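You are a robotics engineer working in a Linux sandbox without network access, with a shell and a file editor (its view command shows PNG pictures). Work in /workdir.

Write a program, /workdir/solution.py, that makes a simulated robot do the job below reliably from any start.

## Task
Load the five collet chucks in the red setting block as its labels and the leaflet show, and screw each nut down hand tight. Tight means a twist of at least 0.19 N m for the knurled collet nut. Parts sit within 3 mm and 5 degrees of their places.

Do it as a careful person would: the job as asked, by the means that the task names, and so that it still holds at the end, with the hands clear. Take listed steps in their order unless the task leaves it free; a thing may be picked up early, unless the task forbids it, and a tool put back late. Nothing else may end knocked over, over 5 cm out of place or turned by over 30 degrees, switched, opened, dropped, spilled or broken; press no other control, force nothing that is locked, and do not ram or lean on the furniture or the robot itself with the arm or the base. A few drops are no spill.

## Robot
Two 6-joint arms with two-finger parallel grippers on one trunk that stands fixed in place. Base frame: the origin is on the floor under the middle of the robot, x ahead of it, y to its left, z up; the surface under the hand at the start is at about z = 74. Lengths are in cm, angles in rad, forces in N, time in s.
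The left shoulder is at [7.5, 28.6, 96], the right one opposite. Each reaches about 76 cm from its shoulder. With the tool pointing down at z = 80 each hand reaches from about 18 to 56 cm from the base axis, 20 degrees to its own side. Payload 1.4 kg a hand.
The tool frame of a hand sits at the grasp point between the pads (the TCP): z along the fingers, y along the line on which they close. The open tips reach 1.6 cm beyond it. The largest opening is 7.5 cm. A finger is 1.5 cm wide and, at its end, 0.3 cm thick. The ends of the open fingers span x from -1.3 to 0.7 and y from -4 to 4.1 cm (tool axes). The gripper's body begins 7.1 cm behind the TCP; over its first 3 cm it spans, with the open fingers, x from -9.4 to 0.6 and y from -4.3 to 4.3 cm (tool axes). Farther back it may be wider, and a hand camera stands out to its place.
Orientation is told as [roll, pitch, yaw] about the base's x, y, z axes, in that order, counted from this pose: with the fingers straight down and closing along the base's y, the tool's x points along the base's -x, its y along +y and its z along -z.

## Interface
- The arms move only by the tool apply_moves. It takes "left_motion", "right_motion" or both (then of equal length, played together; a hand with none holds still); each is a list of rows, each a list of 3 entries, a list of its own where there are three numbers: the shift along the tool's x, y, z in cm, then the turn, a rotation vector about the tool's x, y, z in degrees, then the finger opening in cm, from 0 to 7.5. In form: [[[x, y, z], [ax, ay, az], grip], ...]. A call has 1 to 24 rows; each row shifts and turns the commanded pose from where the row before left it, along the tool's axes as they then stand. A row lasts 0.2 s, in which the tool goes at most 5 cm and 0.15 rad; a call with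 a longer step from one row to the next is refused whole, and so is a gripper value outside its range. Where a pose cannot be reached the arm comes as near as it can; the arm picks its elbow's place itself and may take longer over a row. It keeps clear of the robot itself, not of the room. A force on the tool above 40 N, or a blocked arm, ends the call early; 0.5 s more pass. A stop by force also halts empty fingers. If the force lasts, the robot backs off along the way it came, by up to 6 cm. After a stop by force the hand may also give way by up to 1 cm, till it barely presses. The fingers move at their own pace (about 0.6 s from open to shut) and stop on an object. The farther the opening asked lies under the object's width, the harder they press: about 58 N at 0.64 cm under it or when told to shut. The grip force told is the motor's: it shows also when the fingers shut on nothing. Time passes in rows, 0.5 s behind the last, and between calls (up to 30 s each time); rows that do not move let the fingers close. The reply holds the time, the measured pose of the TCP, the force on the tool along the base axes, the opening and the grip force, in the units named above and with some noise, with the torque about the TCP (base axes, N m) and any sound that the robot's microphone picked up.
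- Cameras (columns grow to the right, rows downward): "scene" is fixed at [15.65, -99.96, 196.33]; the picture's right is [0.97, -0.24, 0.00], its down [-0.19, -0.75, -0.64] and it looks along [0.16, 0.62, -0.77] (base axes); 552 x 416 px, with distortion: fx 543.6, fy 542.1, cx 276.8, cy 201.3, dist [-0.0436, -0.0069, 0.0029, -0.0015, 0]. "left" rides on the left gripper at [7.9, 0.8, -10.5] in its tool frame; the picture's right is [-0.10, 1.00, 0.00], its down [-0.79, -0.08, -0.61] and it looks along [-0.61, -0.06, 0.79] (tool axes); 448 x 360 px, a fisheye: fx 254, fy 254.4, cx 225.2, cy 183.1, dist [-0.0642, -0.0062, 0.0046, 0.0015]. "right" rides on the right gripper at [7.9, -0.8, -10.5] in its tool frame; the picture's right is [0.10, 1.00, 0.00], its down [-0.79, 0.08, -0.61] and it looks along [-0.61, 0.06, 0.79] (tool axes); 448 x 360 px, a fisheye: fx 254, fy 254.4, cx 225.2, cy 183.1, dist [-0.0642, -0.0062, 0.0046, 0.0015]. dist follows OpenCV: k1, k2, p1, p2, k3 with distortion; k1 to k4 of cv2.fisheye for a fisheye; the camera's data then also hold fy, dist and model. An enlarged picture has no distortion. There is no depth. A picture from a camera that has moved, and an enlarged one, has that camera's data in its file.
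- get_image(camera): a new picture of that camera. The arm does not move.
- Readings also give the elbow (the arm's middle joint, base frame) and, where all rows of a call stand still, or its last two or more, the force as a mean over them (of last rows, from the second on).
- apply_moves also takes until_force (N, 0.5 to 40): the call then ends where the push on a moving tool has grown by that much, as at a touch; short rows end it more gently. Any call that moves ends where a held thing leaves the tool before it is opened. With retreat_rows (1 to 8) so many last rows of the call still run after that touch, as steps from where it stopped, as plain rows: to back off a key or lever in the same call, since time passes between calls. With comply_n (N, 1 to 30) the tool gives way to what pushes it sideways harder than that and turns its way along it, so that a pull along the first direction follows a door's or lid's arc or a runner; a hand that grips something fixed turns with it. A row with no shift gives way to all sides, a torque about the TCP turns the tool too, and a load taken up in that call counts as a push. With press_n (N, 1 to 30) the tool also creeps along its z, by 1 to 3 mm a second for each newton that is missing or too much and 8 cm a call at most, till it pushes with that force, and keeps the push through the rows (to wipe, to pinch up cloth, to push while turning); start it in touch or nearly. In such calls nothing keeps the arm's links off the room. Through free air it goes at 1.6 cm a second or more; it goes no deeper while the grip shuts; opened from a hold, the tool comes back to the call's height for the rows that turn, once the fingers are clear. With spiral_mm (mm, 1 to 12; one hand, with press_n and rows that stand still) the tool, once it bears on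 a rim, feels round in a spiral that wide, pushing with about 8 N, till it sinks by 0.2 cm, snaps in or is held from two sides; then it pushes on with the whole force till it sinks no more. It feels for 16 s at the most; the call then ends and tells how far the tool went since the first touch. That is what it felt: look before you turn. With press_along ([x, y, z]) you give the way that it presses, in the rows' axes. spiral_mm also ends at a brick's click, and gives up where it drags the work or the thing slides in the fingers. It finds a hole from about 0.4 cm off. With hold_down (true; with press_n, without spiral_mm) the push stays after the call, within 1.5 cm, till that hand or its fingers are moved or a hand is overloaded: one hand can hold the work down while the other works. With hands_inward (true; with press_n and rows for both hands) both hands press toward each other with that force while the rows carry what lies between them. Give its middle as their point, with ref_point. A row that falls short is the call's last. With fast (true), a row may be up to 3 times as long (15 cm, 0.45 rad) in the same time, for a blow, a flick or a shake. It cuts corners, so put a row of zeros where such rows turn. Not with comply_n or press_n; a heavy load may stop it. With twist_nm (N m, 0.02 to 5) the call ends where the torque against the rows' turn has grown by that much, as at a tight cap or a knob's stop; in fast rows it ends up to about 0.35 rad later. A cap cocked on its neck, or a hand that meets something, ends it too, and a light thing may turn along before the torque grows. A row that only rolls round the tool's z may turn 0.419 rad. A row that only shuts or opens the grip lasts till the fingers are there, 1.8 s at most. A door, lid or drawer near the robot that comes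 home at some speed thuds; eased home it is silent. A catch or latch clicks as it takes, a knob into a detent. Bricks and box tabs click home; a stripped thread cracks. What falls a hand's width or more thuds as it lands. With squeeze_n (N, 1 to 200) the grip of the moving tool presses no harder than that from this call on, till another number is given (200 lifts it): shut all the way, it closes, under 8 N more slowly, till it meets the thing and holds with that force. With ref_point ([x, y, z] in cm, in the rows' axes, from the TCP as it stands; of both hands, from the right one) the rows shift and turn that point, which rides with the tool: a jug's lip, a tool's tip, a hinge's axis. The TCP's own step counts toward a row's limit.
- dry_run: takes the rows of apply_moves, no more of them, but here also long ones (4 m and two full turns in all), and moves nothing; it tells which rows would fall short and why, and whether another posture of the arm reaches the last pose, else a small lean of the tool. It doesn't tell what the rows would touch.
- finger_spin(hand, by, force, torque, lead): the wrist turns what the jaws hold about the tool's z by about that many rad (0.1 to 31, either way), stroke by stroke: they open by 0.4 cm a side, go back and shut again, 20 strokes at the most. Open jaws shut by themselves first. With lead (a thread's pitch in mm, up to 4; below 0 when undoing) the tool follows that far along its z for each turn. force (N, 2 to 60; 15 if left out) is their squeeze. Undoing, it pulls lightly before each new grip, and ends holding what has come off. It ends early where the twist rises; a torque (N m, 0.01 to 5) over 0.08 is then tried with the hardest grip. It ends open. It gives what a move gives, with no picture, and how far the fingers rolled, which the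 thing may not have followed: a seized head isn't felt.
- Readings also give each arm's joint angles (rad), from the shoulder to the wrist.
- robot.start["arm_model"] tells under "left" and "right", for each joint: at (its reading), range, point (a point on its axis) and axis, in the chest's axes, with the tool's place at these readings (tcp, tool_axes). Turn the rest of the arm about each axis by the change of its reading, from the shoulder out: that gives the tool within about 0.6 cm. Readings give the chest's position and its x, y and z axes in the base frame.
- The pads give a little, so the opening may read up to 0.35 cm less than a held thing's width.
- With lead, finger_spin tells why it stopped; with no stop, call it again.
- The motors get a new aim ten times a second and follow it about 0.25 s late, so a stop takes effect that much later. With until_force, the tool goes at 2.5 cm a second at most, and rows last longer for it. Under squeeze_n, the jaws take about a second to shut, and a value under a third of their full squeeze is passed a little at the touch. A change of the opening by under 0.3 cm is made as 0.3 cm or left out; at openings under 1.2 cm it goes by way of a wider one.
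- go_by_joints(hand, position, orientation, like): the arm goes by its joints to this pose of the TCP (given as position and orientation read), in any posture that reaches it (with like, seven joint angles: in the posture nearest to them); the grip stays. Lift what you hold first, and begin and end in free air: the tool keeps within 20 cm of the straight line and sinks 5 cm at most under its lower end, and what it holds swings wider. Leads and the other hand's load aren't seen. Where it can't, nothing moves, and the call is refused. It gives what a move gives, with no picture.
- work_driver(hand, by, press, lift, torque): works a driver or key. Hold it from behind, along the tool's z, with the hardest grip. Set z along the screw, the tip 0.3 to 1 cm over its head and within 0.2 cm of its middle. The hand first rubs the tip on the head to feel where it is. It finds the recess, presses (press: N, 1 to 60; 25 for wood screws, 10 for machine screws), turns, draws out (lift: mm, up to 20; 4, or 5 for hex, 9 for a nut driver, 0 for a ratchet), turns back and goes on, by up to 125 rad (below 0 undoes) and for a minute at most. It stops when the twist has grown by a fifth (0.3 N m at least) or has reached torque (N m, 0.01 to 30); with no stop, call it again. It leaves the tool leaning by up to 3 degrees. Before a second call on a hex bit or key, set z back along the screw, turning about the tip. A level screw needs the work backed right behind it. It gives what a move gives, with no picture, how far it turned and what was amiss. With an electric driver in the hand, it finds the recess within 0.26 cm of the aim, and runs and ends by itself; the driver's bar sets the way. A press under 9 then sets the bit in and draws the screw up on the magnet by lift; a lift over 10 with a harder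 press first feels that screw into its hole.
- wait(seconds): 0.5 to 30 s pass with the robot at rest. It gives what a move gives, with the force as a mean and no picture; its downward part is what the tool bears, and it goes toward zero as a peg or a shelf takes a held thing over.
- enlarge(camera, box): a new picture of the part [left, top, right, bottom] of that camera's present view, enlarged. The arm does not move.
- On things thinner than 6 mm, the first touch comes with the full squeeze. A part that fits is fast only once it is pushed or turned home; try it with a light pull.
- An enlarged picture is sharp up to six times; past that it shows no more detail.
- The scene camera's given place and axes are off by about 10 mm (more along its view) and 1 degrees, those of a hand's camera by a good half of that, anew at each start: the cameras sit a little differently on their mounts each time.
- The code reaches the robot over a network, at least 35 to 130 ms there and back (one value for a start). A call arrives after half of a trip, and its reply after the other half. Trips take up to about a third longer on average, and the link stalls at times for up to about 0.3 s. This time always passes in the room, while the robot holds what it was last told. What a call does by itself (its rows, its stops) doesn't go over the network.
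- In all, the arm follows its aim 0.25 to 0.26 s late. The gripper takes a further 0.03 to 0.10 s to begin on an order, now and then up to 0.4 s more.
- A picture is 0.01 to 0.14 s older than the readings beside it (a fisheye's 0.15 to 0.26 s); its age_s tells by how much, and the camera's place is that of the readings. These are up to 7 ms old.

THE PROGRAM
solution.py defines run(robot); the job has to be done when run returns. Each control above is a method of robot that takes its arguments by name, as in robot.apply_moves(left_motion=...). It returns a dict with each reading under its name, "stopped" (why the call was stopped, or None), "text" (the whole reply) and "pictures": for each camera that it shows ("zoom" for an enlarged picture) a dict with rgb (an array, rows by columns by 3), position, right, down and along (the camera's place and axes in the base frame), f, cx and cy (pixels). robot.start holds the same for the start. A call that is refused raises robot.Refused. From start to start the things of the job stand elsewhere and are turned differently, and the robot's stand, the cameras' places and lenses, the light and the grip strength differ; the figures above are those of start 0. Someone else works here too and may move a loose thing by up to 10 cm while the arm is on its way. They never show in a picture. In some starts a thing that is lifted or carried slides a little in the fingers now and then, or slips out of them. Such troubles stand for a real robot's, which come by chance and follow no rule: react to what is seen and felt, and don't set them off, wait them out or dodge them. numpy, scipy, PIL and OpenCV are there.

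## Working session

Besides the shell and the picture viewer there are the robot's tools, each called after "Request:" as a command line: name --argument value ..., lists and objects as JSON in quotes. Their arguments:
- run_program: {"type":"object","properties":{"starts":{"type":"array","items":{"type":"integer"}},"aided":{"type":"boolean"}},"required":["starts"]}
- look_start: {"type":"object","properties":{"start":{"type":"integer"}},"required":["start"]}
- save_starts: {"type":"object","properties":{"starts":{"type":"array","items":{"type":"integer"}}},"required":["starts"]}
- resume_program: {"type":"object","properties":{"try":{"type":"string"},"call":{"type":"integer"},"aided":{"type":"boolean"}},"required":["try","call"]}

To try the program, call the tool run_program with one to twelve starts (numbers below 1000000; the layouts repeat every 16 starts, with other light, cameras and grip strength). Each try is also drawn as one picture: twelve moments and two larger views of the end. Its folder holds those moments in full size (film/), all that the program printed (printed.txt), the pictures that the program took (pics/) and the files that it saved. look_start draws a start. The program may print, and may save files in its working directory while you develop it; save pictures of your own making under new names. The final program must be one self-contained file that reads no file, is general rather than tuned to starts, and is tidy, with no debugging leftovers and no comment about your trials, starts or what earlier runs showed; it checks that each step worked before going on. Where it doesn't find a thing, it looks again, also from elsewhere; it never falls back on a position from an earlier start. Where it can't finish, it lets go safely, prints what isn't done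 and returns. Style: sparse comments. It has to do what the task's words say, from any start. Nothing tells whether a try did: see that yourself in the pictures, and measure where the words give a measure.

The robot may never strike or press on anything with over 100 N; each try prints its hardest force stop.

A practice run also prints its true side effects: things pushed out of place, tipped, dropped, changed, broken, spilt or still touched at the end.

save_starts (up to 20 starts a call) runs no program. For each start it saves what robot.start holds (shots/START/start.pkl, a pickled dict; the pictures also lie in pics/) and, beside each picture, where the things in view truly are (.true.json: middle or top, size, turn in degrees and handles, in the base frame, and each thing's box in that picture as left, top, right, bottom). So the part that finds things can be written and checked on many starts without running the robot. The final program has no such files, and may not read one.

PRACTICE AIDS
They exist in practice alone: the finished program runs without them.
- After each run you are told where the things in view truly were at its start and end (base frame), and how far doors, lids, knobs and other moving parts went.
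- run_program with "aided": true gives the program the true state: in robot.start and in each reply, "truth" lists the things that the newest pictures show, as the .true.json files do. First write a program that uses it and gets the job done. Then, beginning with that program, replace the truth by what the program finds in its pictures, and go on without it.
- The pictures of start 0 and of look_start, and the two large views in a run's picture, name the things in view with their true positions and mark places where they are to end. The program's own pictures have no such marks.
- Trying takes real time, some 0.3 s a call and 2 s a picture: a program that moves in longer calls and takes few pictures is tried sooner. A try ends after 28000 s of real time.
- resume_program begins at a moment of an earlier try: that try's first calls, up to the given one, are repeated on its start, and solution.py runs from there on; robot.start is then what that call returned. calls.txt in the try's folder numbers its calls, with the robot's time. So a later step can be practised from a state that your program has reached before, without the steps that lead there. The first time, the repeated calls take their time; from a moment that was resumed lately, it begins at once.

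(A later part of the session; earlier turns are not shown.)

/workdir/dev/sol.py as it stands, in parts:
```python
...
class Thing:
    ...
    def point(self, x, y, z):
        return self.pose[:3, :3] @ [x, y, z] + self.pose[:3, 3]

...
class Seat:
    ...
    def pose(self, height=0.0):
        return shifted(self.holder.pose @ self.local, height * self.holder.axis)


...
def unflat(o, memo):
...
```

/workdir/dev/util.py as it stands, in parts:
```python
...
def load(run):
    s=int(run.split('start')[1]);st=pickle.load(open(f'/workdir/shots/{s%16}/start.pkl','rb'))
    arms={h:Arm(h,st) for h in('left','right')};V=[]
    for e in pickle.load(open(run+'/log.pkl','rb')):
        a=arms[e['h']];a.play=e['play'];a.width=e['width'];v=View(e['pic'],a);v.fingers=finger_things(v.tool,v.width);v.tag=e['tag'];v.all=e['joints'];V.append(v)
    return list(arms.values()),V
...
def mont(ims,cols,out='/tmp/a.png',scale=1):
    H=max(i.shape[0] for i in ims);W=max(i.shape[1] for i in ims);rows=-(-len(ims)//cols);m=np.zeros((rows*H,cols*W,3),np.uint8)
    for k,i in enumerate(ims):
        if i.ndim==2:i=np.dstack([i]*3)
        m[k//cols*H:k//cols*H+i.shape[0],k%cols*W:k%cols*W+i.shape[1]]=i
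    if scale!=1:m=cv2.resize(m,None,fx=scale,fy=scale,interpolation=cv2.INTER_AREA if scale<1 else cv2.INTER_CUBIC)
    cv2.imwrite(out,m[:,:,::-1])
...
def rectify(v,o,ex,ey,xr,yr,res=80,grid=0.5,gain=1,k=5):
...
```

View /tmp/a.png

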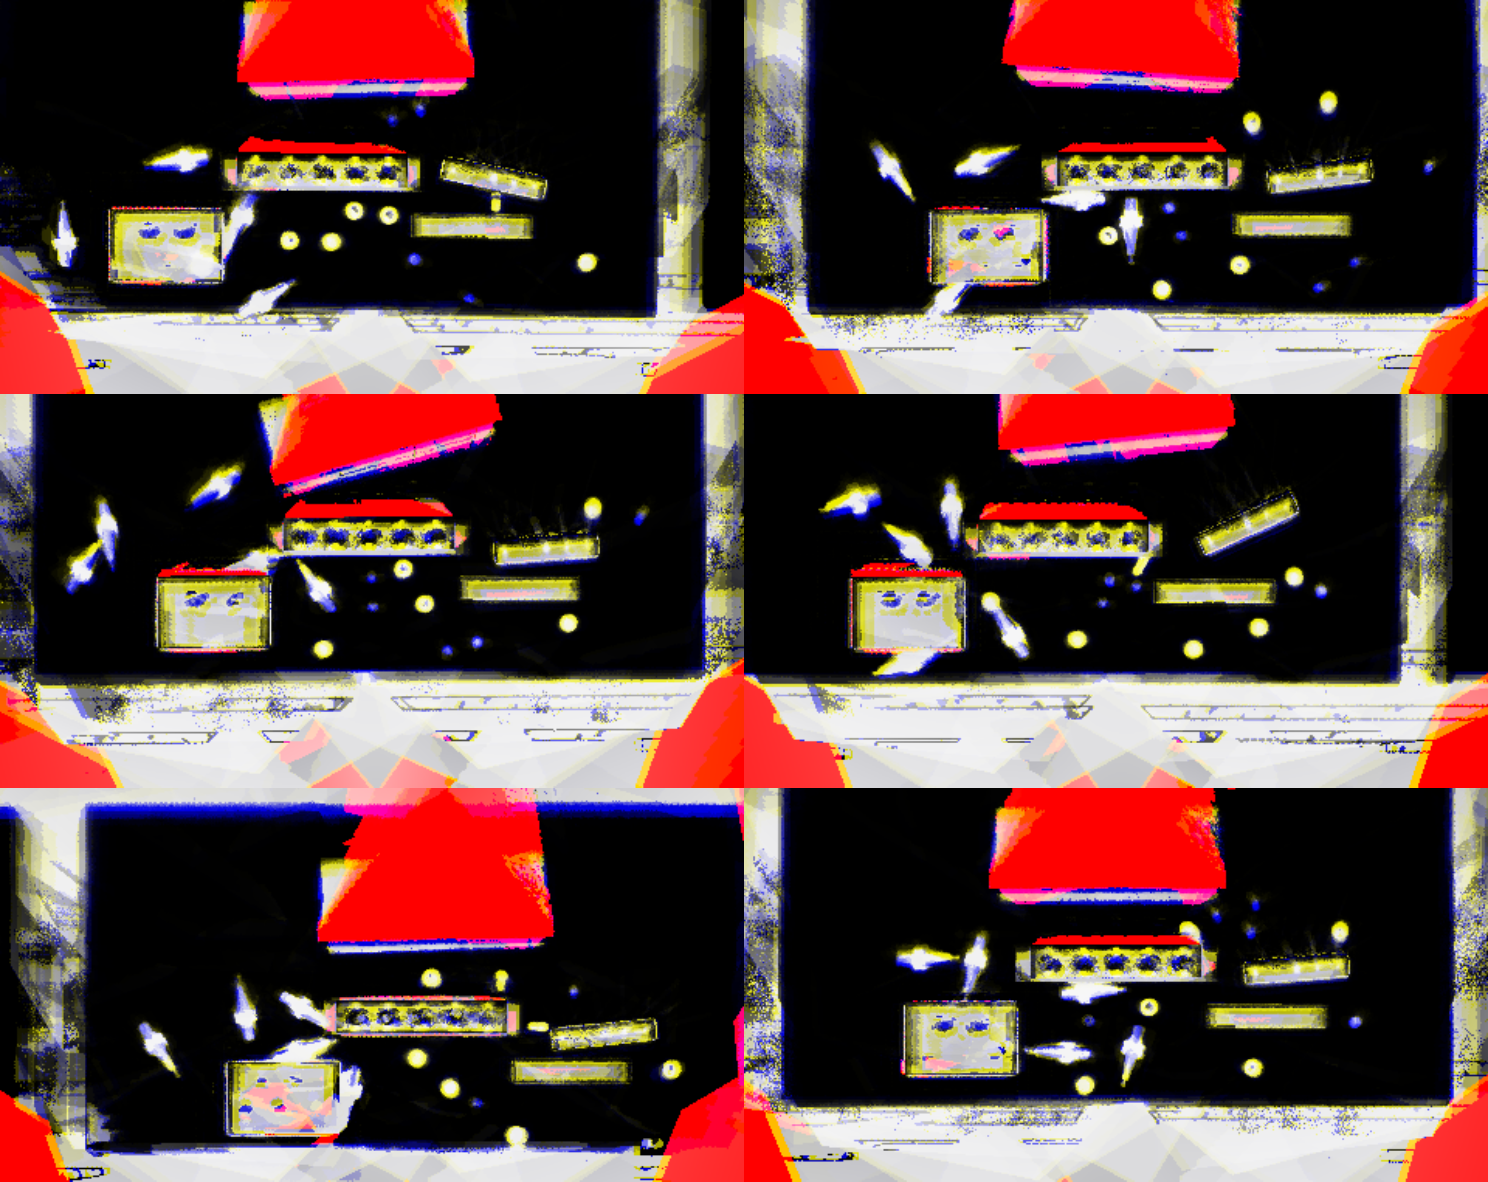

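```bash
cd /workdir/dev; cat > q.py <<'E'
from util import *
ims=[]
for s in (17,20,27):
    arms,S,c,F,_,_=unflat(pickle.load(open(f'/tmp/cal{s}.pkl','rb')),{})
    B=F[0];ims.append(rectify(S,B.point(-3.2,0,0),-B.pose[:3,1],Z,(-17,17),(2,9),25,100,k=3))
    B=F[2];ims.append(rectify(S,B.point(0,0,0),-B.pose[:3,1],Z,(-11,11),(0,12),18,100,k=3))
mont(ims,2)
E
timeout 200 python3 q.py
```

```text
(no output)
```

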